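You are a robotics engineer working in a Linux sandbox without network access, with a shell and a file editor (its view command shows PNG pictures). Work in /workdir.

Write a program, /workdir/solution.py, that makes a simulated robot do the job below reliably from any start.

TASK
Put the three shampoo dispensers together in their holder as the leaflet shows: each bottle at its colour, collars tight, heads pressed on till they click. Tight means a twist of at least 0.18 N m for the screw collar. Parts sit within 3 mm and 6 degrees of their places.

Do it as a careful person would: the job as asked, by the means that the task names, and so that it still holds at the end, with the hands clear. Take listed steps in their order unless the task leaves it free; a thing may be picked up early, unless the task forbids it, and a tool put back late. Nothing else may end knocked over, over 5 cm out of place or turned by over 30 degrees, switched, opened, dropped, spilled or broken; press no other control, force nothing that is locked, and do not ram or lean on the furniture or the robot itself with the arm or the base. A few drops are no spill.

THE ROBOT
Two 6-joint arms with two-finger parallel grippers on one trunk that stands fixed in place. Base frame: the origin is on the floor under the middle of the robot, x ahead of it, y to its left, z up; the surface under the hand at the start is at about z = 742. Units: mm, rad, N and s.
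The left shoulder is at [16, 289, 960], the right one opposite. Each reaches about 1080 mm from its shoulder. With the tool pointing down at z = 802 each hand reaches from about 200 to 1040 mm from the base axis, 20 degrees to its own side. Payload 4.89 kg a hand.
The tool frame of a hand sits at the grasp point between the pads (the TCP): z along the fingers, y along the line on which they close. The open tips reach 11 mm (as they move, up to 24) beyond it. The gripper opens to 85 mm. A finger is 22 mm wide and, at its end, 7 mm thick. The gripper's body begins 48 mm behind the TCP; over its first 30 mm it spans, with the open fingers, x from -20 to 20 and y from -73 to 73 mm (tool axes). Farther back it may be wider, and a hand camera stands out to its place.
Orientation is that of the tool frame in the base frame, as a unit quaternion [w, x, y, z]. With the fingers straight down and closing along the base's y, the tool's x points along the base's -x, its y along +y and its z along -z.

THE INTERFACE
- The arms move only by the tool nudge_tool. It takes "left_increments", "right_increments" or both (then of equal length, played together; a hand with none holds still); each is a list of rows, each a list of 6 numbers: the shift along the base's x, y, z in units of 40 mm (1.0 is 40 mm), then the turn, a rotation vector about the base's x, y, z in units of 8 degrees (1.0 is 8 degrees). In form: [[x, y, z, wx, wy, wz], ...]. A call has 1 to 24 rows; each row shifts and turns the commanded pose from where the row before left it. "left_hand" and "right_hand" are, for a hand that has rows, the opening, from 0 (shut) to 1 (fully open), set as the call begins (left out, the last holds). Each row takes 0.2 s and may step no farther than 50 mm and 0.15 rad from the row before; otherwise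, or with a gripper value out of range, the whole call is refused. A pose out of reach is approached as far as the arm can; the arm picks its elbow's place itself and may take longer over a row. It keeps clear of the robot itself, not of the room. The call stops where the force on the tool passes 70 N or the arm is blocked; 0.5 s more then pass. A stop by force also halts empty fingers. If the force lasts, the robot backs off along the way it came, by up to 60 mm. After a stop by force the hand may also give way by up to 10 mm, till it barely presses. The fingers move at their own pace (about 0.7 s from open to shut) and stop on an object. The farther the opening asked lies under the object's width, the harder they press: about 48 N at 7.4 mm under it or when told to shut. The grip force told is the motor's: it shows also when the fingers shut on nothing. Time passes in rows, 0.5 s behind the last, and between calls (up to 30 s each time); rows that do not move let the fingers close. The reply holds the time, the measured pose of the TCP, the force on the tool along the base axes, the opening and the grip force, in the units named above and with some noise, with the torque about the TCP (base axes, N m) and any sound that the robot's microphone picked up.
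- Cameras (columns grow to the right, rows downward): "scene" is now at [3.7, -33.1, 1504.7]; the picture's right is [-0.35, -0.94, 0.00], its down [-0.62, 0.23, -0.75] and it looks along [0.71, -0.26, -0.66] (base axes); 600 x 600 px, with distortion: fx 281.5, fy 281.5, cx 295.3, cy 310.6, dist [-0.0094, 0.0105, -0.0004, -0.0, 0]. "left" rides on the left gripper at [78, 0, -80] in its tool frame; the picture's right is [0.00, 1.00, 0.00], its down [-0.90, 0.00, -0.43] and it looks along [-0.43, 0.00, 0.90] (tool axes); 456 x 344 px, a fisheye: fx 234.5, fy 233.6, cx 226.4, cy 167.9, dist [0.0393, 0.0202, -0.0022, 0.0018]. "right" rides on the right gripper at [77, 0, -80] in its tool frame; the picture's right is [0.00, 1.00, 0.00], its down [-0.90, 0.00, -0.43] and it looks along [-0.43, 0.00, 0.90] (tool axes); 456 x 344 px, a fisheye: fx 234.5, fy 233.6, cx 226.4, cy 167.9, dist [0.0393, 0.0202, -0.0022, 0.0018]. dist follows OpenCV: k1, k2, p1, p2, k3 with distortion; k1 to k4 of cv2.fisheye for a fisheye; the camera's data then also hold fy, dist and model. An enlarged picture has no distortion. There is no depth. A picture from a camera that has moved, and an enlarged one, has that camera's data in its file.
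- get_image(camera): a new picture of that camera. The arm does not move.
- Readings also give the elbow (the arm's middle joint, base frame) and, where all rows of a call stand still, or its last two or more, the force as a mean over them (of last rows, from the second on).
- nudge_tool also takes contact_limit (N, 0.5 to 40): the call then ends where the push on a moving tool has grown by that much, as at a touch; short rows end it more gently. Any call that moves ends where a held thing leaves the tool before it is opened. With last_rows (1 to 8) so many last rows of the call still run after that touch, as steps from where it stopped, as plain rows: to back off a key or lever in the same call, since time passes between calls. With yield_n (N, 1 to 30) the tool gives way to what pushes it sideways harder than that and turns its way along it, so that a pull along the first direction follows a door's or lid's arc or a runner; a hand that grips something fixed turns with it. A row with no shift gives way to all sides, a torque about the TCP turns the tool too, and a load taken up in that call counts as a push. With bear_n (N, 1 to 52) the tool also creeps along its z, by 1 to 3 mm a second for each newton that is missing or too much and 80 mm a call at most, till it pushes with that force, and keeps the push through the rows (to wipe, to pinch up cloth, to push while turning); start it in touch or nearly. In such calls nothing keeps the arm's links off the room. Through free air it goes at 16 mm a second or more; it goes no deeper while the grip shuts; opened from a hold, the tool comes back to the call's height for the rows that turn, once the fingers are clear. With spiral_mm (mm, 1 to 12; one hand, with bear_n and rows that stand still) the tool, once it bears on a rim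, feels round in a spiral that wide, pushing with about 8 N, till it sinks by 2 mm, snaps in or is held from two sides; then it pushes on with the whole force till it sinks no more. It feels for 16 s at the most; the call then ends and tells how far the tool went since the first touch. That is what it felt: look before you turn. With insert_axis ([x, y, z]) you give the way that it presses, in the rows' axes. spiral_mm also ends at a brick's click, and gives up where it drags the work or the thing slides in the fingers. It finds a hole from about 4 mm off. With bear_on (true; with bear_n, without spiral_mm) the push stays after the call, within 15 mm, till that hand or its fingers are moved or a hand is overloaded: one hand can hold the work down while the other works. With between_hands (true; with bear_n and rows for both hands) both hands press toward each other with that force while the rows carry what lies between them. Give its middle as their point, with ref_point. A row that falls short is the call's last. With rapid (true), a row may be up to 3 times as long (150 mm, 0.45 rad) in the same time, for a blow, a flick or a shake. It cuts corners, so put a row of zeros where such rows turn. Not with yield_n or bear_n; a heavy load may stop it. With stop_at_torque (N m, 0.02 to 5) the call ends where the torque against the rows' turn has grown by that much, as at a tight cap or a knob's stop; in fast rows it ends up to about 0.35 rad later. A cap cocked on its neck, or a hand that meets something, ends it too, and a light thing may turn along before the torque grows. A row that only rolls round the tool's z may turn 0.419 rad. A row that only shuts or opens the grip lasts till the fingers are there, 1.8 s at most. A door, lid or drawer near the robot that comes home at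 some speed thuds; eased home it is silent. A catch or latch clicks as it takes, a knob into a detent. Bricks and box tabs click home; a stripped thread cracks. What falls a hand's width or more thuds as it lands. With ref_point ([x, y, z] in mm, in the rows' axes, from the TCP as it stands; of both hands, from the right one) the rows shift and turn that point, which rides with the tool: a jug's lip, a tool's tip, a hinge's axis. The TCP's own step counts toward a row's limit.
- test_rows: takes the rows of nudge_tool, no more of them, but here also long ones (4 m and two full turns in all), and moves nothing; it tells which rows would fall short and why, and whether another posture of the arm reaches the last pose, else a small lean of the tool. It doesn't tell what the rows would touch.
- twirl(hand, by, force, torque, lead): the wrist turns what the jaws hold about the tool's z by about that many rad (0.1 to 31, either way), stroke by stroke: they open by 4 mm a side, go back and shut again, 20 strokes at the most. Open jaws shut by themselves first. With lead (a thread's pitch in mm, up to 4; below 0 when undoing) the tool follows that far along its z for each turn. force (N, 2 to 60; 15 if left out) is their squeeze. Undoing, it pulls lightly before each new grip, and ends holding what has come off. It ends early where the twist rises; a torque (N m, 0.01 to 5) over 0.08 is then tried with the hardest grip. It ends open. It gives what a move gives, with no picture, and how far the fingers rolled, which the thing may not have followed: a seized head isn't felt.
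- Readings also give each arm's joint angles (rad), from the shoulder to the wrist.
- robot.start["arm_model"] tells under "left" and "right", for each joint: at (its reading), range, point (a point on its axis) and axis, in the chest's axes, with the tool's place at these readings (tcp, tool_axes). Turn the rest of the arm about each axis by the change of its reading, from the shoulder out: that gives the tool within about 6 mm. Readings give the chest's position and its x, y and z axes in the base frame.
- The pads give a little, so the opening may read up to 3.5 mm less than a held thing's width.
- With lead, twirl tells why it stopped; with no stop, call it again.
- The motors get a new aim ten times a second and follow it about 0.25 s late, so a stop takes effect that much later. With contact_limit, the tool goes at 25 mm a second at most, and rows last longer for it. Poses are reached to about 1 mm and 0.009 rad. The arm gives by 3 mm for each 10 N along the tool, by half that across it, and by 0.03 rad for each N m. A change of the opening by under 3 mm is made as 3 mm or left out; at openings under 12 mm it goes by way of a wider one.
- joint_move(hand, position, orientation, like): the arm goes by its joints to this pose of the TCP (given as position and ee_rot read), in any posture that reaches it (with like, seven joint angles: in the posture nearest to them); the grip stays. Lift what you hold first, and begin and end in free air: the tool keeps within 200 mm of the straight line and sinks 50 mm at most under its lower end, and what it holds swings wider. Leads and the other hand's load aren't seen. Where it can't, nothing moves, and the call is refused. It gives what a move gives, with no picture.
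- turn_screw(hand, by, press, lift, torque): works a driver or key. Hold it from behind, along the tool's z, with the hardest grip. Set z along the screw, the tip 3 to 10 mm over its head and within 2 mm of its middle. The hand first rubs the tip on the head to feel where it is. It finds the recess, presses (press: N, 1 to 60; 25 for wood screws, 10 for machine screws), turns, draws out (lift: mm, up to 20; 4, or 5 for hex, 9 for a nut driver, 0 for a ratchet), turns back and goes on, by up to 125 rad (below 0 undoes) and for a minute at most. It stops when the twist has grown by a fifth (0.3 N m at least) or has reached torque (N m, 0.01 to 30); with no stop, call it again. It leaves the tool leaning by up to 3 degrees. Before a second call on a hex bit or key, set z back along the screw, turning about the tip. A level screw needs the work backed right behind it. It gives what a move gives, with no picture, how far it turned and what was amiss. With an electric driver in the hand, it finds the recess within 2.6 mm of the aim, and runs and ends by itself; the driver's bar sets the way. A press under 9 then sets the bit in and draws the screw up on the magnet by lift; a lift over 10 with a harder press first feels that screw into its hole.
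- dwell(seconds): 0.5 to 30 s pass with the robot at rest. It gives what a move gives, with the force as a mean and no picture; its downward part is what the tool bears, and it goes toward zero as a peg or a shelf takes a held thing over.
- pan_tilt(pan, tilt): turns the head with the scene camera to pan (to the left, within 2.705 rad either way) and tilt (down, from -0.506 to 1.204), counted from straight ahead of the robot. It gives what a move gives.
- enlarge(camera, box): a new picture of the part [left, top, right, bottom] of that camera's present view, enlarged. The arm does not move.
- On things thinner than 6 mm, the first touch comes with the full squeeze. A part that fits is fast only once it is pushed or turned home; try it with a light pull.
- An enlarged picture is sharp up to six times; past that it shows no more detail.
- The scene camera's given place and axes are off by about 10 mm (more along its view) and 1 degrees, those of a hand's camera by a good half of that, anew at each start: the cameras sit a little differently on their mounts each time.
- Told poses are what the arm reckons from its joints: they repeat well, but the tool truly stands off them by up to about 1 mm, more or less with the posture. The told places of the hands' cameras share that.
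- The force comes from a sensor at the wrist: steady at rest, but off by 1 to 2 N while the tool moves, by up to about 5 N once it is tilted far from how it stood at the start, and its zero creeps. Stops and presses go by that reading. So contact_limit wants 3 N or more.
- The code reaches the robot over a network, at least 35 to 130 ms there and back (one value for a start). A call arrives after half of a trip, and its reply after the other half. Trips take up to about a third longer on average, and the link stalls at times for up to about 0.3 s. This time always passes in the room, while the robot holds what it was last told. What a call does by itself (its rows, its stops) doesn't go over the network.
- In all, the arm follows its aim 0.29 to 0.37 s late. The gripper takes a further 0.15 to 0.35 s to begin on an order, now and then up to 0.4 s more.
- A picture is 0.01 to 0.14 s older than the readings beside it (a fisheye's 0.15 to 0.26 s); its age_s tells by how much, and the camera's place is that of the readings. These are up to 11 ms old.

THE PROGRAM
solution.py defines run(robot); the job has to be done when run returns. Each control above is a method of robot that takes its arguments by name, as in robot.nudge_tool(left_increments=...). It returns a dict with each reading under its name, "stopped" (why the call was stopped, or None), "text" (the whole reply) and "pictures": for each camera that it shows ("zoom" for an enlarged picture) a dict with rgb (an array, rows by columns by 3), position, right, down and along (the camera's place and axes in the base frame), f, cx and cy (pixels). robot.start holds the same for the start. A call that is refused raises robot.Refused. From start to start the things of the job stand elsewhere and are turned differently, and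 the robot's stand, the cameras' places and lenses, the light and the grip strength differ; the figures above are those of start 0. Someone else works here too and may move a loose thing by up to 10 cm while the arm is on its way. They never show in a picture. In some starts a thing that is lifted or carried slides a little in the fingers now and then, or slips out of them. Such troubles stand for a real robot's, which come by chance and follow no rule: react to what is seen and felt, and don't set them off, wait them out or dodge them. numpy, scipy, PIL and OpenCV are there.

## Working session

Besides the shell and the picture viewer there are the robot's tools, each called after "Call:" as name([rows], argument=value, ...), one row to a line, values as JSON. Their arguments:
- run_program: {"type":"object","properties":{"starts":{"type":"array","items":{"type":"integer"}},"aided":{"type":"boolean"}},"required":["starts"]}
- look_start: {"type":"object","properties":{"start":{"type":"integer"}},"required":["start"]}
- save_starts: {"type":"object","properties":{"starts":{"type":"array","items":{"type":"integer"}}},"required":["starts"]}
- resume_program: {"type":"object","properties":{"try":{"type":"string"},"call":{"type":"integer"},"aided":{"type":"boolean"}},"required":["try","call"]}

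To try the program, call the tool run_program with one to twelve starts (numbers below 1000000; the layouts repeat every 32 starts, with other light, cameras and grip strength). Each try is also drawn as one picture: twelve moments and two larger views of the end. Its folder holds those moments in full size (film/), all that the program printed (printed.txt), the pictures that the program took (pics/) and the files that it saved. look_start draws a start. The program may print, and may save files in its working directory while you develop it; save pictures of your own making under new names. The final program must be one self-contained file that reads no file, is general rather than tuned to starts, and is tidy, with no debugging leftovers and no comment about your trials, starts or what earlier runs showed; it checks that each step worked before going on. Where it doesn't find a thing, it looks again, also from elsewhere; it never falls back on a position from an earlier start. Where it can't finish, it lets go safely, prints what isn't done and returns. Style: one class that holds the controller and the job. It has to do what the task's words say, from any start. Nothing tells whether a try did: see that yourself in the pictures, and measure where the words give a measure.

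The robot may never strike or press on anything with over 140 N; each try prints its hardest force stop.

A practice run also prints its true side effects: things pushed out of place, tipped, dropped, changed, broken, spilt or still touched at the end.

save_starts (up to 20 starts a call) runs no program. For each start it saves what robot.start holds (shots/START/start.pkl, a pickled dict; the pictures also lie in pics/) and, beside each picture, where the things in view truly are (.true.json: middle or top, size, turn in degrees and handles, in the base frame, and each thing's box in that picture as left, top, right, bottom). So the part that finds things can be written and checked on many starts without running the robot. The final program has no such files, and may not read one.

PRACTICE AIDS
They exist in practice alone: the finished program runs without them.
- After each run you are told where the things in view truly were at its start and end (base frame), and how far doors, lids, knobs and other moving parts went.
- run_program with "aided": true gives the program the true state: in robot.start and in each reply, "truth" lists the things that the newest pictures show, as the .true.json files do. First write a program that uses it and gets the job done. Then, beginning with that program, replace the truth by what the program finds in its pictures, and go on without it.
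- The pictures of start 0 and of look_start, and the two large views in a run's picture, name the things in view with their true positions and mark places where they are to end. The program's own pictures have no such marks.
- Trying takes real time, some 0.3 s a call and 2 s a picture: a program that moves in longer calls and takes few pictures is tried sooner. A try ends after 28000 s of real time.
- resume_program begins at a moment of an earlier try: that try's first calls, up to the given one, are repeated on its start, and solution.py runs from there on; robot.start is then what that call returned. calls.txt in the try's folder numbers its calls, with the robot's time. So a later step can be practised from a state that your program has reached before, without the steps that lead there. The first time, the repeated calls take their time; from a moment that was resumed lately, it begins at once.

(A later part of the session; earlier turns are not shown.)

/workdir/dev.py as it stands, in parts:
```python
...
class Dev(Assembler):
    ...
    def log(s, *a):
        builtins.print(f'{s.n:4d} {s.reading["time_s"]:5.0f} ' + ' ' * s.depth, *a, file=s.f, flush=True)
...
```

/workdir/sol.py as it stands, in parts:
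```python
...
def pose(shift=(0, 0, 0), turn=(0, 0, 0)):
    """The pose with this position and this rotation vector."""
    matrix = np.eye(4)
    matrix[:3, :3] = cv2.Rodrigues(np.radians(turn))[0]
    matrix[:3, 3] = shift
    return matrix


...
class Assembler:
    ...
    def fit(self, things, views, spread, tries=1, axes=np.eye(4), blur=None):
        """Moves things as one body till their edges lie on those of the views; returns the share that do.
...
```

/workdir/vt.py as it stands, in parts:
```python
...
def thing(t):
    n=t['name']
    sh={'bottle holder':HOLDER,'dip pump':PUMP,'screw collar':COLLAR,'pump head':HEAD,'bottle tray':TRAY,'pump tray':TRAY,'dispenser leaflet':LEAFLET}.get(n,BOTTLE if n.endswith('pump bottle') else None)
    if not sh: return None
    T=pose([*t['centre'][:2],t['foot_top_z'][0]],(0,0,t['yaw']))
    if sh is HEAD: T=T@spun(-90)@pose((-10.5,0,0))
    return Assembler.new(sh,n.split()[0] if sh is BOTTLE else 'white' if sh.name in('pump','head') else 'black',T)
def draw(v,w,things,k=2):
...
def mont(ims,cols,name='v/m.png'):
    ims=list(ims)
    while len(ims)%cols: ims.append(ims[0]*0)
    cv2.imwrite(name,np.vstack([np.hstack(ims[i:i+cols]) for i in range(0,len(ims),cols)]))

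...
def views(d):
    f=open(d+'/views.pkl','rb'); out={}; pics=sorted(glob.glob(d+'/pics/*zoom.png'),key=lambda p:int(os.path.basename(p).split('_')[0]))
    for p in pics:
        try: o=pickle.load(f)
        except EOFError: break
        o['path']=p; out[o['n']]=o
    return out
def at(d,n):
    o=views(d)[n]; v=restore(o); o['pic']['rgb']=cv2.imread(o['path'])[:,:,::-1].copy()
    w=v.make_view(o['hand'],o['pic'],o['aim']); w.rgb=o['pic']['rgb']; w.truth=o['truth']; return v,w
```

View /workdir/v/m.png

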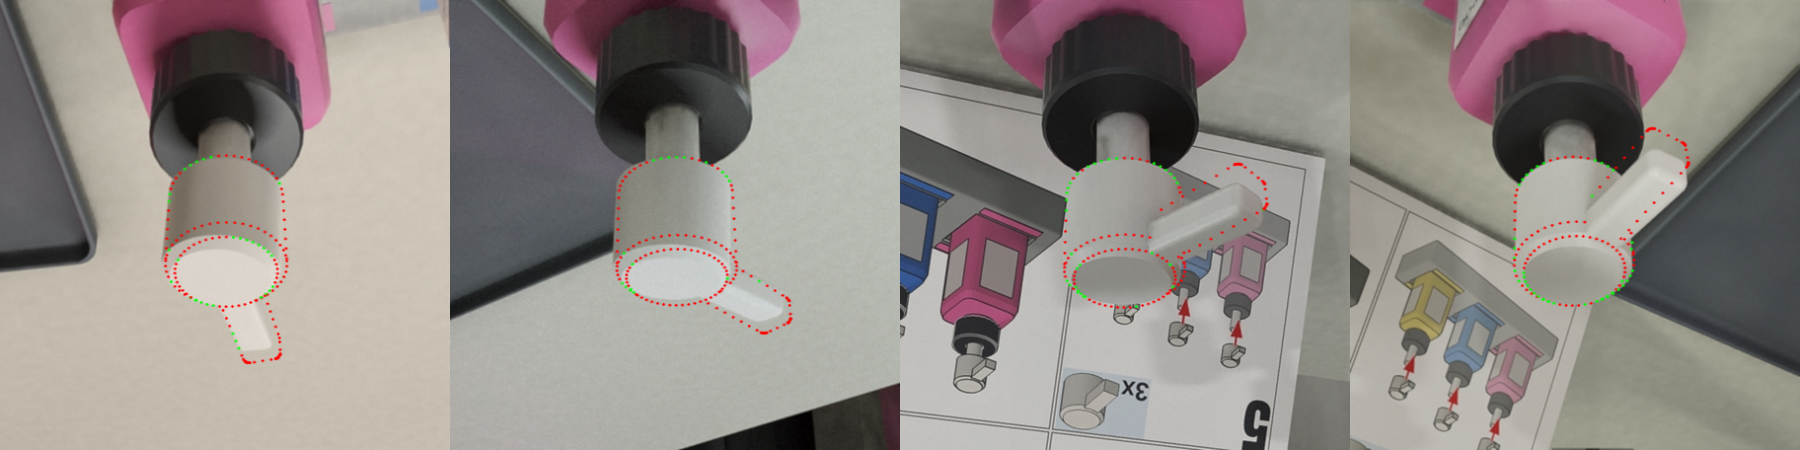

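```bash
cd /workdir; cat > hp.py <<'E'
import sys,re,glob
import numpy as np
for d in sorted(glob.glob(f'runs/{int(sys.argv[1]):03d}_*')):
    print(d); L=open(d+'/log.txt').read().split('\n'); mode=None; out=''
    for l in L:
        if '> press' in l: mode='p'; F=[]; out+=f' P{l.split()[0]}'
        elif '> put' in l: mode='u'
        elif '>' in l[:16] or 'END' in l:
            if out: print('  ',out)
            out=''; mode=None
        m=re.search(r'~ . (\d+) \[([^]]*)\](.*) p \[([^]]*)\] F \[([^]]*)\] T \[([^]]*)\] w ([\d.]+) g ([\d.]+)(.*)',l)
        if m and mode=='u' and 'limit=15' in m[3]: out+=f'put F{m[5].split()[2]}'+' SNAP'*('snap' in l)
        if m and mode=='p':
            r=np.array(m[2].split(),float)
            if m[1]=='1' and r[2]<-1.5 and not m[3].strip(): F.append((np.array(m[5].split(),float),'snap' in l))
            if r[2]>30 and np.linalg.norm(r[:3])>59 and np.linalg.norm(r[:3])<61 and F and not m[3].strip():
                out+=f' lean{np.degrees(np.arccos(min(1,r[2]/60))):.0f} F{max(f[0][2] for f in F):.0f}'+' SNAP'*F[-1][1]; F=[]
        m=re.search(r'fit head 1 \[\d+\] ([\d.]+).*ERR \[([^]]*)\] true yaw \S+ tilt (\d+)',l)
        if m and out: out+=f' [t{m[3]}]'
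E
python hp.py 20; W=170 ./lg 20 33 392 421
```

```text
runs/020_start32
   put F11.7 [t0] P321
    P327 lean0 F16 SNAP [t0]
   put F12.1 [t1] P360 lean0 F18 SNAP [t0]
   put F10.1 [t1] P392 lean0 F15 SNAP [t0]
runs/020_start33
   put F10.8 [t0] P395 lean25 F56 [t9]
   put F10.5 [t1] P447 lean12 F12 SNAP [t2]
   put F10.7 [t1] P478 lean0 F28 SNAP [t0]
runs/020_start34
   put F10.8 [t0] P396 lean35 F56 [t9]
   put F12.3 [t0] P453 lean25 F53 SNAP [t1]
   put F12.1 [t0] P491 lean12 F24 SNAP [t3]
runs/020_start36
   put F2.1 [t4] P407 lean35 F57 [t76]
   put F11.5 [t0] P482 lean25 F56 [t2]
   put F10.8 [t0] P533 lean25 F57 [t6]
runs/020_start37
   put F12. [t1] P475 lean12 F16 SNAP [t2]
   put F11.5 [t1] P507 lean35 F59 [t7]
   put F12.9 [t0] P562 lean0 F24 SNAP [t1]
runs/020_start42
   put F7.7 [t0] P393 lean25 F53 [t9]
   put F10.1 [t1] P447 lean12 F30 SNAP [t3]
runs/020_start46
   put F9.7 [t1] P414 lean25 F57 [t9] P443 lean25 F58 [t8] P471 lean25 F35 SNAP [t2]
   put F10.6 [t1] P507 lean25 F56 [t7]
   put F10. [t1] P577 lean12 F56 [t7]
runs/020_start47
   put F12.1 [t0] P469 lean25 F59 [t9]
   put F11.9 [t1] P557 lean13 F47 SNAP [t3]
runs/020_start49
   put F13.7 [t1] P421 lean25 F57 [t9]
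   put F12.7 [t2] P482 lean12 F30 SNAP [t3]
runs/020_start54
   put F10.2 [t1] P375 lean25 F55 [t8] P404 lean25 F55 [t8] P432 lean25 F56 [t2]
   put F11.5 [t1] P476 lean0 F26 SNAP [t0]
   put F10.1 [t0] P511 lean0 F16 SNAP [t1]
runs/020_start58
   put F-2. [t1] P429 lean25 F54 [t8]
runs/020_start59
   put F1.1 [t1] P322 lean0 F25 SNAP [t0]
   put F-1.3 [t5] P355 lean0 F25 SNAP [t1]
   put F13. [t3] P388 lean0 F21 SNAP [t0]
 392 758 ~ l 10 [0 0 -18.9 0 0 0] contact_limit=15 p [925.3 27.4 928.3] F [0.5 0.5 10.8] T [0.09, 0.16, 0.02] w 24.3 g 32.1 
 393 760 ~ l 1 [0 0 0 0 0 0] _hand=37 p [925.7 27.4 928.2] F [1.4 -0.2 -0.3] T [0.04, 0.16, -0.01] w 36.8 g 0.1 
 394 762 ~ l 6 [-25.7 -2.7 54.1 0 0 0] p [900.1 24.5 974.6] F [1.4 -0.1 -1.2] T [0.04, 0.14, -0.03] w 36.8 g 0.0 
 395 762 fit head 1 [395] 0.70 share 1.00 moved [-0.4 -0.1 -0.4] [-0.1 -0.4 1.3] [930.1 27.8 909.4] yaw 20.1 tilt 0.4 ERR [0 0.4 -0.6] true yaw 109.0 tilt 0
 395 762 > press head [1116s cpu 75]
 396 764 ~ l 3 [3 1 26.1 0.1 0.1 -1.1] _hand=0 p [902.1 25.8 1001.1] F [1.2 -0.2 -0.9] T [0.06, 0.07, -0.02] w 0.0 g 32.8 
 397 764 fit holder 11 [397] 0.79 share 0.39 moved [-0.1 -0.1 -0.1] [0 -0 0] [903.5 105.5 759.3] yaw 108.8 tilt 0.0 ERR [0.5 -0.5 0.3] true yaw 109.0 tilt 0
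 397 764 fit bottle 4 [397] 0.77 share 0.41 moved [-0.1 -0.1 0] [0 0 0.2] [930.1 28.1 811] yaw 16.5 tilt 0.0 ERR [0.1 0.1 0] true yaw 107.0 tilt 0
 398 768 ~ l 4 [26.2 1.7 -49.8 0 0.1 0.4] contact_limit=8 p [929 27.8 950.8] F [1.4 -0.3 -0.8] T [0.05, 0.11, -0.01] w 0.0 g 32.6 
 399 769 ~ l 1 [0.4 0 -2 0 0 0] p [929.8 27.6 949.1] F [1.1 -0.2 -0.6] T [0.03, 0.1, -0.02] w 0.0 g 33.3 
 400 770 ~ l 1 [0.4 0 -2 0 0 0] p [929.8 27.5 947] F [1.5 0 -0.6] T [0.02, 0.14, -0.02] w 0.0 g 32.6 
 401 771 ~ l 1 [0.4 0 -2 0 0 0] p [929.8 27.5 946.8] F [1.7 -0.2 2.7] T [0.04, 0.15, -0.01] w 0.0 g 31.0 
 402 772 ~ l 1 [0.4 0 -2 0 0 0] p [930.5 27.4 946.9] F [0.7 -0.1 5.7] T [0.04, 0.19, 0.0] w 0.0 g 31.5 
 403 772 ~ l 1 [0.4 0 -2 0 0 0] p [930.9 27.3 946.6] F [0.1 0.1 8.2] T [0.04, 0.17, -0.01] w 0.0 g 30.9 
 404 773 ~ l 1 [0.4 0 -2 0 0 0] p [930.6 27.3 946.4] F [0.8 0.4 11.4] T [0.05, 0.12, -0.02] w 0.0 g 31.1 
 405 774 ~ l 1 [0.4 0 -2 0 0 0] p [931.4 27.2 946.1] F [0.9 0.3 12.1] T [0.08, 0.12, -0.02] w 0.0 g 31.1 
 406 775 ~ l 1 [0.4 0 -2 0 0 0] p [932.3 27.1 945.6] F [0.3 0.6 14.6] T [0.05, 0.11, -0.04] w 0.0 g 31.0 
 407 776 ~ l 1 [0.4 0 -2 0 0 0] p [932.4 27.2 945.3] F [1.4 0.4 17.8] T [0.07, 0.12, -0.01] w 0.0 g 30.8 
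 408 777 ~ l 1 [0.4 0 -2 0 0 0] p [932.4 27.2 945.2] F [0.8 0.4 19.2] T [0.09, 0.08, 0.0] w 0.0 g 31.4 
 409 778 ~ l 1 [0.4 0 -2 0 0 0] p [932.9 27 945.2] F [0 0.8 20.2] T [0.04, 0.16, -0.01] w 0.0 g 31.4 
 410 779 ~ l 1 [0.4 0 -2 0 0 0] p [933.1 26.9 945.2] F [-2.2 1.7 25] T [0.09, 0.17, -0.01] w 0.0 g 30.2 
 411 780 ~ l 1 [0.4 0 -2 0 0 0] p [933.1 27.1 945.1] F [-2.6 0.5 28] T [0.11, 0.18, 0.01] w 0.0 g 30.4 
 412 780 ~ l 1 [0.4 0 -2 0 0 0] p [933.2 26.8 945.1] F [-2.6 1.6 30.4] T [0.11, 0.22, 0.01] w 0.0 g 30.6 
 413 781 ~ l 1 [0.4 0 -2 0 0 0] p [933.2 27 945] F [-3.1 0.4 33.5] T [0.1, 0.18, 0.01] w 0.0 g 31.4 
 414 782 ~ l 1 [0.4 0 -2 0 0 0] p [933.7 27.2 945.3] F [-3.7 0.8 36.5] T [0.07, 0.22, 0.0] w 0.0 g 30.7 
 415 783 ~ l 1 [0.4 0 -2 0 0 0] p [934.1 27.1 945.2] F [-4.5 1 38.9] T [0.1, 0.23, 0.0] w 0.0 g 31.0 
 416 784 ~ l 1 [0.4 0 -2 0 0 0] p [934 27.1 945.2] F [-3.9 1 41.9] T [0.06, 0.22, -0.02] w 0.0 g 30.8 
 417 785 ~ l 1 [0.4 0 -2 0 0 0] p [934.7 26.8 945.1] F [-4.7 1.2 44.9] T [0.12, 0.24, 0.03] w 0.0 g 31.1 
 418 786 ~ l 1 [0.4 0 -2 0 0 0] p [935.2 26.9 945.1] F [-5.3 1.6 47.5] T [0.13, 0.22, 0.03] w 0.0 g 31.1 
 419 787 ~ l 1 [0.4 0 -2 0 0 0] p [935.6 27.2 944.9] F [-5.8 1.8 50.4] T [0.14, 0.24, 0.02] w 0.0 g 31.3 
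 420 788 ~ l 1 [0.4 0 -2 0 0 0] p [935.8 26.9 944.9] F [-7.1 3.6 53.2] T [0.18, 0.24, -0.04] w 0.0 g 30.7 
 421 788 ~ l 1 [0.4 0 -2 0 0 0] p [935.9 27.1 944.9] F [-7.4 2.8 56.3] T [0.18, 0.26, -0.02] w 0.0 g 31.0 
```

```bash
cd /workdir; W=250 ./lg 20 36 399 416; echo; W=250 ./lg 20 59 348 355; W=250 ./lg 20 58 425 429
```

```text
 399 798 ~ l 15 [-157.3 -407.6 128.6 -0 0.1 1] p [762.9 -244.2 982.7] F [-1.3 -0.4 0.7] T [0.12, -0.14, 0.12] w 24.8 g 39.9 
 400 798 fit head 1 [400] 0.84 share 0.56 moved [-0.1 0.3 -0.1] [0 -0 -0.8] [770 -246.9 963] yaw -7.8 tilt 0.3 ERR [-0.6 -0.3 0.1] true yaw 83.0 tilt 0
 400 798 fit head 1 [400] 0.87 share 0.56 moved [-0.2 0.2 0.2] [0.1 -0.3 0.4] [769.8 -246.7 963.2] yaw -7.4 tilt 0.4 ERR [-0.8 -0 0.3] true yaw 83.0 tilt 0
 401 798 fit holder 10 [401] 0.74 share 0.26 moved [0.3 -0.3 0.3] [0 -0 0] [826.4 -183.8 768] yaw 83.5 tilt 0.0 ERR [0.4 -0.8 -0] true yaw 84.0 tilt 0
 401 798 fit bottle 3 [401] 0.72 share 0.46 moved [0.1 -0.2 -0] [0 -0 -0.2] [817.1 -265.2 819.8] yaw -9.0 tilt 0.0 ERR [0.1 -0.2 -0.2] true yaw 81.0 tilt 0
 402 801 ~ l 4 [47.2 -19.2 -24.1 0.3 0.1 1.2] p [810 -263.1 959.2] F [-1.6 -0.3 1] T [0.06, -0.21, 0.12] w 24.8 g 39.9 
 403 802 ~ l 2 [0.1 -0.3 -9.6 -0.1 -0.2 -0.4] contact_limit=6 p [810.3 -263.2 949.5] F [-1.3 -0.6 1.3] T [0.14, -0.07, 0.11] w 24.8 g 40.4 
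 404 805 ~ l 10 [0 0 -18.9 0 0 0] contact_limit=15 p [810.1 -263.3 942] F [-2 0 2.1] T [0.09, -0.12, 0.11] w 24.8 g 39.5 !! stopped in row 10 (left hand): the force on the tool changed by as much as was asked
 405 806 ~ l 1 [0 0 0 0 0 0] _hand=37 p [811 -263.5 942.3] F [-1.6 -0.2 1.1] T [0.03, -0.12, 0.07] w 36.9 g 0.0 
 406 809 ~ l 7 [-32.1 12.3 49.2 0 0 0] p [778.8 -251 990.8] F [-1.5 -0.1 0.6] T [0.09, -0.12, 0.09] w 36.9 g 0.2 
 407 809 fit head 1 [407] 0.77 share 1.00 moved [0.2 -0.1 0.7] [1.2 3.3 0.5] [817.5 -266 923.1] yaw -6.0 tilt 3.5 ERR [-0.1 -0.1 0.5] true yaw 84.0 tilt 4
 407 809 > press head [1229s cpu 75]
 408 810 ~ l 4 [5.2 9.3 17.4 -0 -0.1 -15.1] _hand=0 p [783.7 -241.7 1008.1] F [-1.8 -0.8 0.5] T [0.11, -0.19, 0.11] w 0.0 g 33.1 
 409 810 fit holder 11 [409] 0.76 share 0.24 moved [-0.2 0 0] [0 -0 0.2] [826.2 -183.8 768] yaw 83.6 tilt 0.0 ERR [0.2 -0.8 -0] true yaw 84.0 tilt 0
 409 810 fit bottle 4 [409] 0.71 share 0.42 moved [-0 -0 -0] [0 -0 0.2] [817.1 -265.2 819.8] yaw -8.6 tilt 0.0 ERR [0.1 -0.2 -0.2] true yaw 82.0 tilt 0
 410 815 ~ l 4 [28.1 -20.3 -44 0.4 0.1 0.5] contact_limit=8 p [811.6 -261.8 964.2] F [-1.6 -0.2 1.2] T [0.1, -0.13, 0.12] w 0.0 g 33.3 
 411 816 ~ l 1 [0.4 -0.3 -1.9 0 0 0] p [812.6 -262 962] F [-1.3 -0.1 0.8] T [0.07, -0.14, 0.08] w 0.0 g 33.0 
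 412 816 ~ l 1 [0.4 -0.3 -1.9 0 0 0] p [812.5 -262.9 960.6] F [-1.3 0 0.9] T [0.07, -0.11, 0.09] w 0.0 g 32.2 
 413 817 ~ l 1 [0.4 -0.3 -1.9 0 0 0] p [813.4 -262.7 960] F [-1.6 -0.3 3.4] T [0.04, -0.15, 0.08] w 0.0 g 33.2 
 414 818 ~ l 1 [0.4 -0.3 -1.9 0 0 0] p [813.5 -262.7 959.7] F [-1.3 -0.2 5.3] T [0.01, -0.14, 0.08] w 0.0 g 32.8 
 415 819 ~ l 1 [0.4 -0.3 -1.9 0 0 0] p [814.2 -264.2 958.8] F [-1.4 -0.2 6.8] T [0.02, -0.18, 0.08] w 0.0 g 30.5 
 416 820 ~ l 1 [0.4 -0.3 -1.9 0 0 0] p [814.3 -264.3 958.4] F [-0.7 -0.9 8.7] T [0.04, -0.18, 0.11] w 0.0 g 30.8 

 348 717 fit head 1 [348] 0.87 share 0.49 moved [0.1 0.1 0.1] [0 0 0] [737.4 -272.1 956.4] yaw -25.5 tilt 0.5 ERR [-0.2 0.4 0.4] true yaw 64.0 tilt 0
 348 717 fit head 1 [348] 0.88 share 0.49 moved [0.1 -0 -0.2] [0.1 0.3 0.1] [737.5 -272.1 956.3] yaw -25.4 tilt 0.5 ERR [-0 0.4 0.2] true yaw 64.0 tilt 0
 349 717 fit holder 11 [349] 0.82 share 0.58 moved [0.1 -0 0.1] [0 0 0.1] [736.9 -272.7 761.2] yaw 64.6 tilt 0.0 ERR [-0.1 0.3 0.2] true yaw 65.0 tilt 0
 349 717 fit bottle 3 [349] 0.79 share 0.37 moved [0.1 -0 0] [0 0 0.2] [736.9 -272.6 813.3] yaw 62.5 tilt 0.0 ERR [-0.1 0.4 0.3] true yaw 62.0 tilt 0
 350 720 ~ r 3 [-0 -0.5 -24.2 -0.4 0.2 0.1] p [734 -272.8 951.3] F [0.2 0.1 -1] T [0.02, 0.01, 0.0] w 24.8 g 49.6 
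 351 721 ~ r 2 [0.1 0.6 -9.8 0 -0.1 0] contact_limit=6 p [734.4 -271.6 941.5] F [0 0.6 -0.1] T [-0.08, 0.02, -0.02] w 24.8 g 49.2 
 352 724 ~ r 10 [0 0 -19 0 0 0] contact_limit=15 p [735.1 -271.7 933.1] F [-0.5 1.1 -1.3] T [-0.13, 0.0, -0.03] w 24.8 g 49.5 !! stopped in row 10 (right hand): the force on the tool changed by as much as was asked
 353 725 ~ r 1 [0 0 0 0 0 0] _hand=37 p [735 -271.6 934.4] F [-0.3 1.1 -1] T [-0.15, -0.04, -0.04] w 36.8 g 0.1 
 354 727 ~ r 7 [-12.2 2.4 58.7 0 0 0] p [722.2 -268.9 992.5] F [0.3 0.9 -1] T [-0.11, 0.0, -0.05] w 36.8 g 0.1 
 355 727 fit head 1 [355] 0.81 share 1.00 moved [0.7 -0.3 -3.1] [0.5 4.6 1.9] [737.9 -273 911.8] yaw -23.6 tilt 4.6 ERR [-0.5 -0.2 -0] true yaw 67.0 tilt 5
 355 727 > press head [1065s cpu 69]
 425 803 ~ l 2 [0.1 0.7 -9.3 0.3 -0.1 0.1] contact_limit=6 p [923.4 53.5 946.7] F [-1.4 0.7 -1.5] T [-0.12, -0.28, 0.04] w 24.9 g 43.2 
 426 806 ~ l 10 [0 0 -18.9 0 0 0] contact_limit=15 p [922.8 53.8 938.5] F [-1.2 0.5 -2] T [-0.09, -0.26, 0.05] w 24.9 g 43.3 !! stopped in row 10 (left hand): the force on the tool changed by as much as was asked
 427 807 ~ l 1 [0 0 0 0 0 0] _hand=37 p [923 54.1 939.6] F [-1.1 0.5 -1.6] T [-0.09, -0.21, 0.04] w 36.8 g 0.1 
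 428 809 ~ l 7 [-26.3 22.5 49 0 0 0] p [896.4 76.4 988.3] F [-0.7 0.6 -1.9] T [-0.13, -0.17, -0.01] w 36.8 g 0.1 
 429 809 fit head 1 [429] 0.81 share 1.00 moved [-0.4 2.3 -0.5] [0.1 1 -0.3] [928.4 50.2 918.3] yaw 153.6 tilt 1.0 ERR [-0 -1.1 -0.5] true yaw -117.0 tilt 1
 429 809 > press head [1175s cpu 78]
```

```bash
cd /workdir; W=170 ./lg 20 33 50 62; echo; W=170 ./lg 20 36 68 76;  echo; W=170 ./lg 20 37 51 72
```

```text
 50 116 ~ r 4 [9.5 -29.2 -6.3 6.6 -0.8 -7.9] _hand=41 p [990.6 -107.5 918.9] F [-1.6 -1.8 -1.1] T [0.16, -0.22, 0.11] w 40.8 g 0.2 
 51 116 fit bottle 1 [51] 0.78 share 1.00 moved [-0.3 0.2 0.6] [0.1 -0 -0] [1041.3 -113.8 805.6] yaw 22.9 tilt 0.1 ERR [0.3 0.2 0.6] true yaw 113.0 tilt 0
 52 117 ~ r 1 [6.5 -1 -6.1 0.1 0.2 0.2] p [997 -108.5 913.4] F [-2 -1.7 -0.5] T [0.19, -0.25, 0.13] w 40.8 g 0.1 
 53 120 ~ r 4 [35.2 -4.3 -36 0.1 0.2 0.2] contact_limit=8 p [1032.2 -112.9 876.8] F [-1.6 -1.6 -0.9] T [0.18, -0.25, 0.1] w 40.8 g 0.0 
 54 122 ~ r 1 [0 0 0 0 0 0] _hand=19 p [1032.1 -112.9 876.8] F [-1.1 -1.5 -0.9] T [0.17, -0.23, 0.1] w 26.9 g 24.1 
 55 123 ~ r 7 [0 0 72 0 0 0] p [1032 -112.9 932.1] F [-1.2 -1.4 -1.7] T [0.16, -0.3, 0.08] w 19.5 g 0.0 !! stopped in row 6 (right hand): the held thing left the tool
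 55 123 !! TROUBLE a bottle slipped out of the fingers
 55 123 > install [168s cpu 24]
 55 123 > hunt bottle [168s cpu 24]
 56 129 ~ r 24 [-74.5 23.1 59.9 -93.9 24.4 106.2] _hand=85 p [957.7 -89.7 991.8] F [-0.8 -1.4 -1] T [0.18, -0.15, 0.07] w 85.1 g 0.0 
 57 131 ~ r 7 [-18.4 3 12 -17.5 6 23.7] _hand=85 p [939.1 -86.8 1004.1] F [-0.9 -1.6 -1.3] T [0.18, -0.16, 0.09] w 85.1 g 0.1 
 58 131 fit bottle 1 [58] 0.00 share 0.00 moved [0 0 0] [0 0 0] [877.1 183.3 811.3] yaw 18.6 tilt 0.0 ERR [-11.9 329.3 6.3] true yaw 108.0 tilt 0
 58 131 detect bottle [58] .80 .49 .36 .36 [1041.8 -115.2 803.5] yaw 25.1 tilt 0.3 ERR [0.8 -0.2 -1.5] true yaw 115.0 tilt 0
 58 131 > pick bottle [176s cpu 26]
 59 137 ~ r 21 [-77.3 -67.6 -102.7 86.5 8.1 -124.6] _hand=64 p [862 -154 901.6] F [-0.4 -0.4 -0.1] T [0.1, -0.07, -0.01] w 64.3 g 0.1 
 60 137 fit bottle 1 [60] 0.90 share 1.00 moved [-0.7 -0.7 -0.1] [-0 0 -0.2] [889.2 -146 805.2] yaw 17.7 tilt 0.1 ERR [0.2 0 0.2] true yaw 108.0 tilt 0
 61 138 ~ r 1 [3.1 0.3 -9.3 0.1 0.2 -0.1] p [864.4 -153.9 891.9] F [-1.5 -0.6 0.4] T [0.1, -0.19, -0.03] w 64.3 g 0.0 
 62 141 ~ r 3 [20.8 6.6 -44.9 0.1 0.1 -0.1] contact_limit=8 p [885.7 -147.6 846.9] F [-0.8 -0.5 -0.3] T [0.08, -0.13, 0.01] w 64.3 g 0.1 

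 68 151 ~ r 3 [-0.8 -0.7 -49.4 0 -0 -0.3] contact_limit=8 p [769.2 -544.7 853.4] F [0.1 -0.1 0.7] T [0.0, 0.01, 0.01] w 65.2 g 0.1 
 69 153 ~ r 1 [0 0 0 0 0 0] _hand=42 p [769.2 -544.7 853.5] F [-0.2 -0.3 0.8] T [0.02, -0.05, 0.01] w 50.0 g 39.9 
 70 155 ~ r 7 [0 0 72 0 0 0] p [769.1 -544.6 897.1] F [-0.1 -0.6 0.7] T [0.08, -0.02, -0.02] w 42.4 g 0.3 !! stopped in row 5 (right hand): the held thing left the tool
 70 155 !! TROUBLE a bottle slipped out of the fingers
 70 155 > install [206s cpu 26]
 70 155 > hunt bottle [206s cpu 26]
 71 160 ~ r 24 [-22.7 28.9 78.9 -23.6 3.7 141.1] _hand=85 p [746.4 -516.1 976.3] F [0.5 -0.1 0] T [0.02, 0.06, -0.04] w 84.8 g 0.0 
 72 165 ~ r 18 [-24.8 19.6 52 -29.1 15.7 88.4] _hand=85 p [721.4 -497 1028.2] F [0.5 -0.2 0.6] T [0.08, 0.05, -0.05] w 84.8 g 0.1 
 73 165 fit bottle 1 [73] 0.00 share 0.00 moved [0 0 0] [0 0 0] [825.9 -182.6 819.7] yaw -6.4 tilt 0.0 ERR [8.9 82.4 -0.3] true yaw 83.0 tilt 0
 73 165 detect bottle [73] .70 .70 .38 .35 [767.9 -545.9 811.5] yaw 82.6 tilt 0.3 ERR [-0.1 0.1 -2.5] true yaw 82.0 tilt 0
 73 165 > pick bottle [215s cpu 27]
 74 172 ~ r 24 [143.8 36 -86.5 46.7 -17.3 -168.9] _hand=64 p [866 -460.5 941.4] F [-0.4 -0.8 0.8] T [0.12, -0.06, 0.0] w 64.0 g 0.1 
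 75 174 ~ r 8 [22.2 13.3 -29 4.7 2.4 -44.4] _hand=64 p [887.1 -447.4 913] F [0 -0.7 0.8] T [0.1, -0.02, 0.01] w 64.0 g 0.0 
 76 174 fit bottle 1 [76] 0.85 share 1.00 moved [-0.4 0.1 0.2] [0.2 -0 -0.2] [886.8 -447.5 813.9] yaw 4.6 tilt 0.2 ERR [-0.2 0.5 -0.1] true yaw 95.0 tilt 0

 51 106 ~ l 4 [10 1.5 -49.3 -0.1 0 -0.1] contact_limit=8 p [918 289.2 849.4] F [0 0.4 0.1] T [-0.04, 0.0, 0.0] w 64.4 g 0.0 
 52 108 ~ l 1 [0 0 0 0 0 0] _hand=42 p [918 289.1 849.6] F [-0.3 0.2 0.3] T [-0.05, -0.01, 0.0] w 50.0 g 42.9 
 53 109 ~ l 7 [0 0 72 0 0 0] p [917.8 289.1 894.8] F [-0.2 0.1 -0.1] T [0.0, -0.03, -0.01] w 39.2 g 0.0 !! stopped in row 5 (left hand): the held thing left the tool
 53 109 !! TROUBLE a bottle slipped out of the fingers
 53 109 > install [118s cpu 21]
 53 109 > hunt bottle [118s cpu 21]
 54 114 ~ l 20 [-15.1 63.1 127.8 -39.4 24.7 93.2] _hand=85 p [902.5 352 1022.6] F [1.4 0.5 -0.2] T [-0.1, 0.17, -0.06] w 84.8 g 0.0 
 55 114 fit bottle 1 [55] 0.13 share 0.42 moved [0 0 0] [0 0 0] [913.1 88.6 814.2] yaw 148.3 tilt 0.0 ERR [-6.9 -199.4 6.2] true yaw -84.0 tilt 0
 55 114 detect bottle [55] .72 .72 .37 .34 [920.9 288.1 808.2] yaw 6.1 tilt 0.8 ERR [0.9 0.1 0.2] true yaw -84.0 tilt 0
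 55 114 > pick bottle [129s cpu 22]
 56 119 ~ l 18 [2.6 -65.6 -115.1 40.4 -25.2 -92.8] _hand=64 p [905.4 286.7 907.6] F [0.2 0.4 -0.1] T [-0.04, 0.05, 0.02] w 64.0 g 0.0 
 57 119 fit bottle 1 [57] 0.88 share 1.00 moved [-0.4 -0.1 0.4] [-0.3 0.8 0.3] [920.5 288 808.6] yaw 6.5 tilt 0.2 ERR [0.5 0 0.6] true yaw -84.0 tilt 0
 58 120 ~ l 1 [2.8 0.3 -9.3 -0.7 1.1 0.2] p [907.7 286.9 898.4] F [-0.1 0.4 0.1] T [-0.07, 0.0, -0.01] w 64.0 g 0.1 
 59 123 ~ l 4 [10.8 1.1 -49 0.3 0 0.2] contact_limit=8 p [919.3 287.9 849.6] F [0.1 0 -0.2] T [0.02, 0.02, 0.0] w 64.0 g 0.1 
 60 125 ~ l 1 [0 0 0 0 0 0] _hand=42 p [919.3 288 849.7] F [0.3 0 -0.1] T [0.02, 0.06, 0.0] w 50.0 g 42.2 
 61 127 ~ l 7 [0 0 72 0 0 0] p [918.9 288.1 921.8] F [-0.2 0 -0.8] T [0.01, -0.04, -0.01] w 50.0 g 42.3 
 61 127 > put pink [141s cpu 23]
 62 130 ~ l 9 [-43.8 -258.3 2.6 0.1 -0.2 -38.1] p [875.5 29.6 924.7] F [0.7 0.1 -0.6] T [-0.03, 0.11, -0.01] w 50.0 g 42.5 
 63 130 fit bottle 1 [63] 0.88 share 0.95 moved [-0.1 0.3 0.1] [-0 0.1 0.2] [876.3 29 883.6] yaw -31.4 tilt 0.5 ERR [1.3 0 0.6] true yaw -122.0 tilt 0
 63 130 fit bottle 1 [63] 0.89 share 0.95 moved [-0 0 0] [-0 0.1 -0.1] [876.2 29 883.6] yaw -31.5 tilt 0.6 ERR [1.2 0 0.6] true yaw -122.0 tilt 0
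 64 130 fit holder 1 [64] 0.99 share 0.50 moved [-0.2 -0 0.3] [0 -0 -0] [869.8 18.8 762.5] yaw -121.7 tilt 0.0 ERR [0.8 -0.2 0.5] true yaw -122.0 tilt 0
 65 132 ~ l 4 [36.4 59.3 -25.1 0.4 -0.3 -0.3] p [912 89.5 899] F [0.8 0.4 -0.7] T [-0.05, 0.03, 0.01] w 50.0 g 41.6 
 66 133 ~ l 2 [-0.1 -0.6 -8.4 -0 0 -0.3] contact_limit=6 p [912 89.2 890.9] F [0.5 0.1 -0.5] T [-0.01, 0.07, 0.02] w 50.0 g 42.0 
 67 134 ~ l 4 [0 0 -36.3 0 0 0] contact_limit=6 p [911.5 89.1 886.3] F [0.9 0.4 -0.6] T [-0.05, 0.11, -0.01] w 50.0 g 41.9 !! stopped in row 2 (left hand): the force on t
 67 134 !! TROUBLE a bottle met something 31 mm over its place
 67 134 > install [153s cpu 23]
 67 134 > put pink [154s cpu 24]
 68 135 ~ l 2 [0 0 13.3 0 0 0] p [911.8 89.3 899.5] F [0.5 0.3 -1.1] T [-0.06, 0.05, -0.01] w 50.0 g 42.1 
 69 137 ~ l 4 [-37.1 -59.7 25.1 -0.1 0 0.2] p [874.6 29.8 924.6] F [-0 -0 -0.7] T [-0.03, 0.04, 0.0] w 50.0 g 41.8 
 70 137 fit bottle 1 [70] 0.36 share 0.95 moved [0 -0 0] [0 -0 -0] [875.6 29.5 883.5] yaw -31.9 tilt 0.1 ERR [0.6 0.5 4.5] true yaw -122.0 tilt 1
 70 137 fit bottle 1 [70] 0.87 share 0.94 moved [0.6 -0.7 -4.6] [-0.3 -0.9 -0.3] [876.2 28.8 878.9] yaw -32.2 tilt 1.0 ERR [1.2 -0.2 -0.1] true yaw -122.0 tilt 1
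 71 137 fit holder 1 [71] 0.98 share 0.50 moved [0 -0.1 0.1] [0 -0 0] [869.9 18.8 762.6] yaw -121.7 tilt 0.0 ERR [0.9 -0.2 0.6] true yaw -122.0 tilt 0
 72 139 ~ l 4 [37.5 59.5 -20.3 0.3 0.9 0.5] p [912.3 88.8 904.1] F [0.4 0.3 -0.6] T [-0.01, 0.01, 0.01] w 50.0 g 41.8 
```

```bash
cd /workdir; W=420 ./lg 20 47 48 51 'fit\|detect'; echo; W=420 ./lg 20 34 39 42 'fit\|detect'; echo; grep -a "stopped" runs/020_start{47,36}/log.txt | grep -v "stop_at\|contact_limit\|left the tool" | sed 's/  */ /g' | cut -c1-330; W=170 ./lg 20 32 321 327
```

```text
 48 84 ~ r 7 [-110.1 -134 -2.5 25.1 3 14.6] _hand=85 p [147.8 181.7 1056.5] F [-0.9 0.1 0.9] T [-0.1, -0.11, -0.08] w 85.1 g 0.2 
 50 85 ~ r 6 [-35.2 131.7 2.6 -24.3 -6 0.3] _hand=85 p [147.5 210.8 1060.1] F [-0.8 0.5 0.6] T [-0.09, -0.14, -0.06] w 85.1 g 0.2 !! right hand out of reach, approached as far as the arm can: row 1 (row 1: the arm would meet the other arm; short by 13.0 mm and 0.035 rad)
 50 85 !! TROUBLE the right hand was held up on its way
 50 85 > find_parts [77s cpu 7]
 50 85 > seek leaflet [77s cpu 7]
 51 91 ~ r 24 [442.1 -190.2 112.4 1.4 -36.5 164] _hand=85 p [590 20.6 1172.5] F [-0.5 -0.1 0.7] T [-0.02, -0.1, -0.03] w 85.1 g 0.1 

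 39 70 ~ r 13 [-94.9 101.1 36.5 -26.6 -0.8 -72.8] _hand=85 p [734.3 -248.5 1009.2] F [1 -0.6 -0.8] T [0.13, 0.13, 0.1] w 85.2 g 0.1 
 40 70 mount [3.4 -1.2 -8.9] [3.4 9.2 -4.1] [791.6 -213.9 763.9] yaw 87.1 tilt 0.0 ERR [-0.4 1.1 -0.1] true yaw 87.0 tilt 0
 40 70 > find_parts [59s cpu 5]
 40 70 > seek leaflet [59s cpu 5]
 41 74 ~ r 14 [-389.1 -29.1 171.9 10.2 -17.2 -1] _hand=85 p [374 -299.7 1196.6] F [1.4 -1.4 -1] T [0.2, 0.08, 0.22] w 85.2 g 0.1 !! right hand out of reach, approached as far as the arm can: row 11 (row 11: the arm would meet the robot's body; short by 8.0 mm and 0.017 rad)
 41 74 !! TROUBLE the right hand was held up on its way
 41 74 > find_parts [61s cpu 6]
 41 74 > seek leaflet [61s cpu 6]
 42 79 ~ r 22 [33.3 13.7 278.7 -60.6 0.8 140.2] p [407 -285.9 1475.1] F [-0.9 -0.1 -0.2] T [-0.01, -0.12, -0.03] w 85.2 g 0.0 

runs/020_start47/log.txt: 580 1080 ~ l 1 [ 0.2 -0.1 -2. 0. 0. 0. ] p [890.9 13.6 945.1] F [-0.5 0.1 3.8] T [0.03, 0.11, 0.02] w 0.0 g 40.4 !! heard: snap | stops so far: 1, the hardest at 82 N | stopped in row 1 (left hand): the force on the tool passed its limit at 82 N (the readings are from after the stop)
 321 674 fit head 1 [321] 0.74 share 1.00 moved [0 1.2 -0.2] [-0.3 -0.5 -0.1] [809.6 -227.7 898.9] yaw -14.5 tilt 0.6 ERR [-0.2 0.7 -1] true yaw 76.0 tilt 0
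 321 674 > press head [959s cpu 62]
 322 675 ~ r 3 [-0.5 -0.6 24.1 0.1 -0 0.2] _hand=0 p [809.7 -229.3 993.5] F [-0.9 -1.4 -0.3] T [0.19, -0.11, -0.04] w 0.0 g 38.6 
 323 675 fit holder 11 [323] 0.66 share 0.38 moved [0.3 0.5 0.3] [-0 -0 0] [789.5 -307.1 750] yaw 75.7 tilt 0.0 ERR [-0.5 0.9 -1] true yaw 76.0 tilt 0
 323 675 fit bottle 4 [323] 0.51 share 0.31 moved [0 0 0] [0 0 0] [809.8 -227.6 801.9] yaw -16.9 tilt 0.0 ERR [-0.2 0.4 -1.1] true yaw 74.0 tilt 0
 323 675 > seek holder [961s cpu 63]
 324 678 ~ r 6 [-80.7 -43.2 8.9 -12.1 -21.9 -0.7] _hand=85 p [729.2 -272.3 1002.4] F [-0.2 -2.6 -1] T [0.34, -0.08, 0.15] w 85.2 g 0.1 
 325 678 detect holder [325] .69 .34 .27 .25 [790.1 -307.3 750.4] yaw 75.6 tilt 0.1 ERR [0.1 0.7 -0.6] true yaw 76.0 tilt 0
 325 678 > inspect yellow [967s cpu 66]
 326 683 ~ r 6 [22.7 77.1 123.1 -0.3 0.1 0.1] _hand=85 p [752.1 -194.6 1125.8] F [-1 -2 -0.3] T [0.29, -0.07, 0.12] w 85.2 g 0.1 
 327 683 fit holder 11 [327] 0.66 share 0.54 moved [-0.2 0.5 -0.1] [-0 -0 0.1] [789.9 -306.8 750.4] yaw 75.7 tilt 0.1 ERR [-0.1 1.2 -0.6] true yaw 76.0 tilt 0
 327 683 fit bottle 4 [327] 0.58 share 0.37 moved [-0.2 0.3 -0] [-0 -0 0.8] [809.9 -227 802.2] yaw -16.0 tilt 0.1 ERR [-0.1 1 -0.8] true yaw 74.0 tilt 0
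 327 683 fit head 1 [327] 0.76 share 1.00 moved [-0.1 0.2 0] [0 0 -0.2] [809.7 -227.6 899.5] yaw -13.8 tilt 0.1 ERR [-0.1 0.9 -0.5] true yaw 76.0 tilt 0
 327 683 !! TROUBLE the yellow dispenser's place did not look as expected
 327 683 > press head [972s cpu 67]
```

```bash
cd /workdir; export OMP_NUM_THREADS=1 OPENBLAS_NUM_THREADS=1; grep -a "detect leaflet" runs/020_*/log.txt | sed 's/  */ /g; s/runs.020_start//; s/.log.txt//; s/detect leaflet//' | cut -c1-150; cat > t2.py <<'E'
from vt import *
for s in (47,36):
    last=None
    for n,o in views(f'runs/020_start{s}').items():
        for t in o['truth']:
            if 'leaflet' in t['name']:
                if (t['centre'],t['yaw'])!=last: print(s,n,t['centre'],t['yaw'],'prev seen',pn if last else None)
                last=t['centre'],t['yaw']; pn=n
E
python t2.py
```

```text
32: 10 14  [10] .61 .56 .51 .49 [ 518.5 -246.1 860.7] yaw 80.3 tilt 0.6
32: 43 82  [43] .70 .48 .47 .46 [ 509.8 -250.3 862.7] yaw 80.4 tilt 0.2 ERR [ 0.8 -1.3 -1.3] true yaw 81.0 tilt 0
33: 10 15  [10] .74 .67 .63 .61 [621. 40.7 890.8] yaw 103.7 tilt 0.8
33: 42 75  [42] .76 .59 .59 .57 [623.7 55.2 871.5] yaw 103.4 tilt 0.1 ERR [ 0.7 1.2 -0.5] true yaw 103.0 tilt 0
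34: 10 14  [10] .72 .67 .60 .59 [ 513.6 -180. 867.7] yaw 79.7 tilt 0.5
34: 44 82  [44] .68 .49 .45 .44 [ 527.6 -177.6 876. ] yaw 79.7 tilt 0.2 ERR [-0.4 -1.6 -0. ] true yaw 80.0 tilt 0
36: 10 15  [10] .69 .55 .54 .53 [ 529.2 -139. 870.5] yaw 85.1 tilt 1.2
36: 43 88  [43] .59 .49 .44 .35 [ 522.2 -159.7 879.5] yaw 85.2 tilt 0.2 ERR [-1.8 -0.7 -0.5] true yaw 86.0 tilt 0
37: 10 14  [10] .69 .59 .45 .42 [1195.7 27.1 872. ] yaw -92.7 tilt 0.3
37: 42 70  [42] .58 .57 .51 .51 [1129.9 57.8 874.3] yaw -92.8 tilt 0.2 ERR [ 3.9 52.8 -0.7] true yaw -93.0 tilt 0
42: 10 15  [10] .74 .65 .63 .56 [592.1 -39.9 858. ] yaw 92.8 tilt 0.4
42: 42 76  [42] .73 .58 .56 .51 [578.1 -51. 876.8] yaw 92.5 tilt 0.2 ERR [ 0.1 1. -0.2] true yaw 92.0 tilt 0
46: 10 15  [10] .71 .63 .60 .52 [1107.7 49.5 851.2] yaw -88.7 tilt 0.9
46: 43 74  [43] .89 .61 .56 .42 [1109.8 59.6 869.1] yaw -91.4 tilt 0.5 ERR [1.8 1.6 0.1] true yaw -91.0 tilt 0
47: 10 15  [10] .65 .62 .62 .59 [482.4 -69.9 864.3] yaw -90.4 tilt 0.9
47: 43 75  [43] .58 .56 .42 .39 [539.9 -44.8 876.7] yaw -89.9 tilt 0.3 ERR [-67.1 2.2 -0.3] true yaw 92.0 tilt 0
47: 53 94  [53] .57 .48 .43 .37 [605. -47. 876.1] yaw 92.9 tilt 0.2 ERR [-2. 0. -0.9] true yaw 92.0 tilt 0
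49: 10 15  [10] .73 .62 .60 .60 [582.7 -32.2 880.6] yaw 88.0 tilt 0.7
49: 44 87  [44] .68 .44 .42 .38 [566.6 -36.7 879.5] yaw 88.4 tilt 0.1 ERR [ 0.6 -1.7 0.5] true yaw 88.0 tilt 0
54: 10 15  [10] .61 .52 .50 .49 [1121.4 42.3 883.7] yaw -90.3 tilt 1.5
54: 42 80  [42] .88 .73 .70 .55 [1109.6 26.2 879.2] yaw -87.6 tilt 0.3 ERR [-0.4 1.2 -0.8] true yaw -88.0 tilt 0
58: 10 15  [10] .82 .62 .61 .58 [1120.7 9. 874.3] yaw -100.5 tilt 0.9
58: 43 79  [43] .89 .71 .58 .37 [1134. -8.3 878.4] yaw -102.2 tilt 0.3 ERR [-1. -1.3 0.4] true yaw -102.0 tilt 0
59: 10 15  [10] .73 .62 .61 .59 [ 505.2 -230.8 878.6] yaw 80.5 tilt 0.3
59: 44 86  [44] .73 .49 .47 .46 [ 504.8 -240.8 873.8] yaw 79.8 tilt 0.1 ERR [ 0.8 -1.8 -0.2] true yaw 80.0 tilt 0
47 13 [604.0, -49.0, 877.0] 90.0 prev seen None
47 25 [605.0, -48.0, 879.0] 91.0 prev seen 23
47 29 [607.0, -47.0, 877.0] 92.0 prev seen 25
36 13 [526.0, -160.0, 880.0] 85.0 prev seen None
36 43 [524.0, -159.0, 880.0] 86.0 prev seen 40
```

```bash
cd /workdir; export OMP_NUM_THREADS=1 OPENBLAS_NUM_THREADS=1; cat > t2.py <<'E'
from vt import *
ims=[]
for s,n in ((37,10),(37,42),(47,10),(47,53),(36,43),(33,42),(46,43),(54,10)):
    v,w=at(f'runs/020_start{s}',n)
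    T=[thing(t) for o in views(f'runs/020_start{s}').values() for t in o['truth'] if 'leaflet' in t['name'] and o['n']>=n][0]
    v.leaflet.pose=T.pose; sc=v.fit([v.leaflet],[w],(20,20,20,1,1,3),tries=6,blur=15); print(s,n,round(sc,2),v.leaflet.pose[:3,3]-T.pose[:3,3])
    ims.append(cv2.resize(draw(v,w,[v.leaflet],1),(450,450)))
mont(ims,4)
E
python t2.py
```

```text
37 10 0.48 [0. 0. 0.]
37 42 0.89 [ 1.77 -0.07  1.61]
47 10 0.62 [ -9.59   5.88 -11.95]
47 53 0.84 [-0.08 -1.18 -4.42]
36 43 0.64 [-1.36 -0.39 -0.72]
33 42 0.76 [ 0.93  1.22 -0.52]
46 43 0.91 [ 2.87  2.41 -0.22]
54 10 0.69 [16.36  5.91 -4.67]
```

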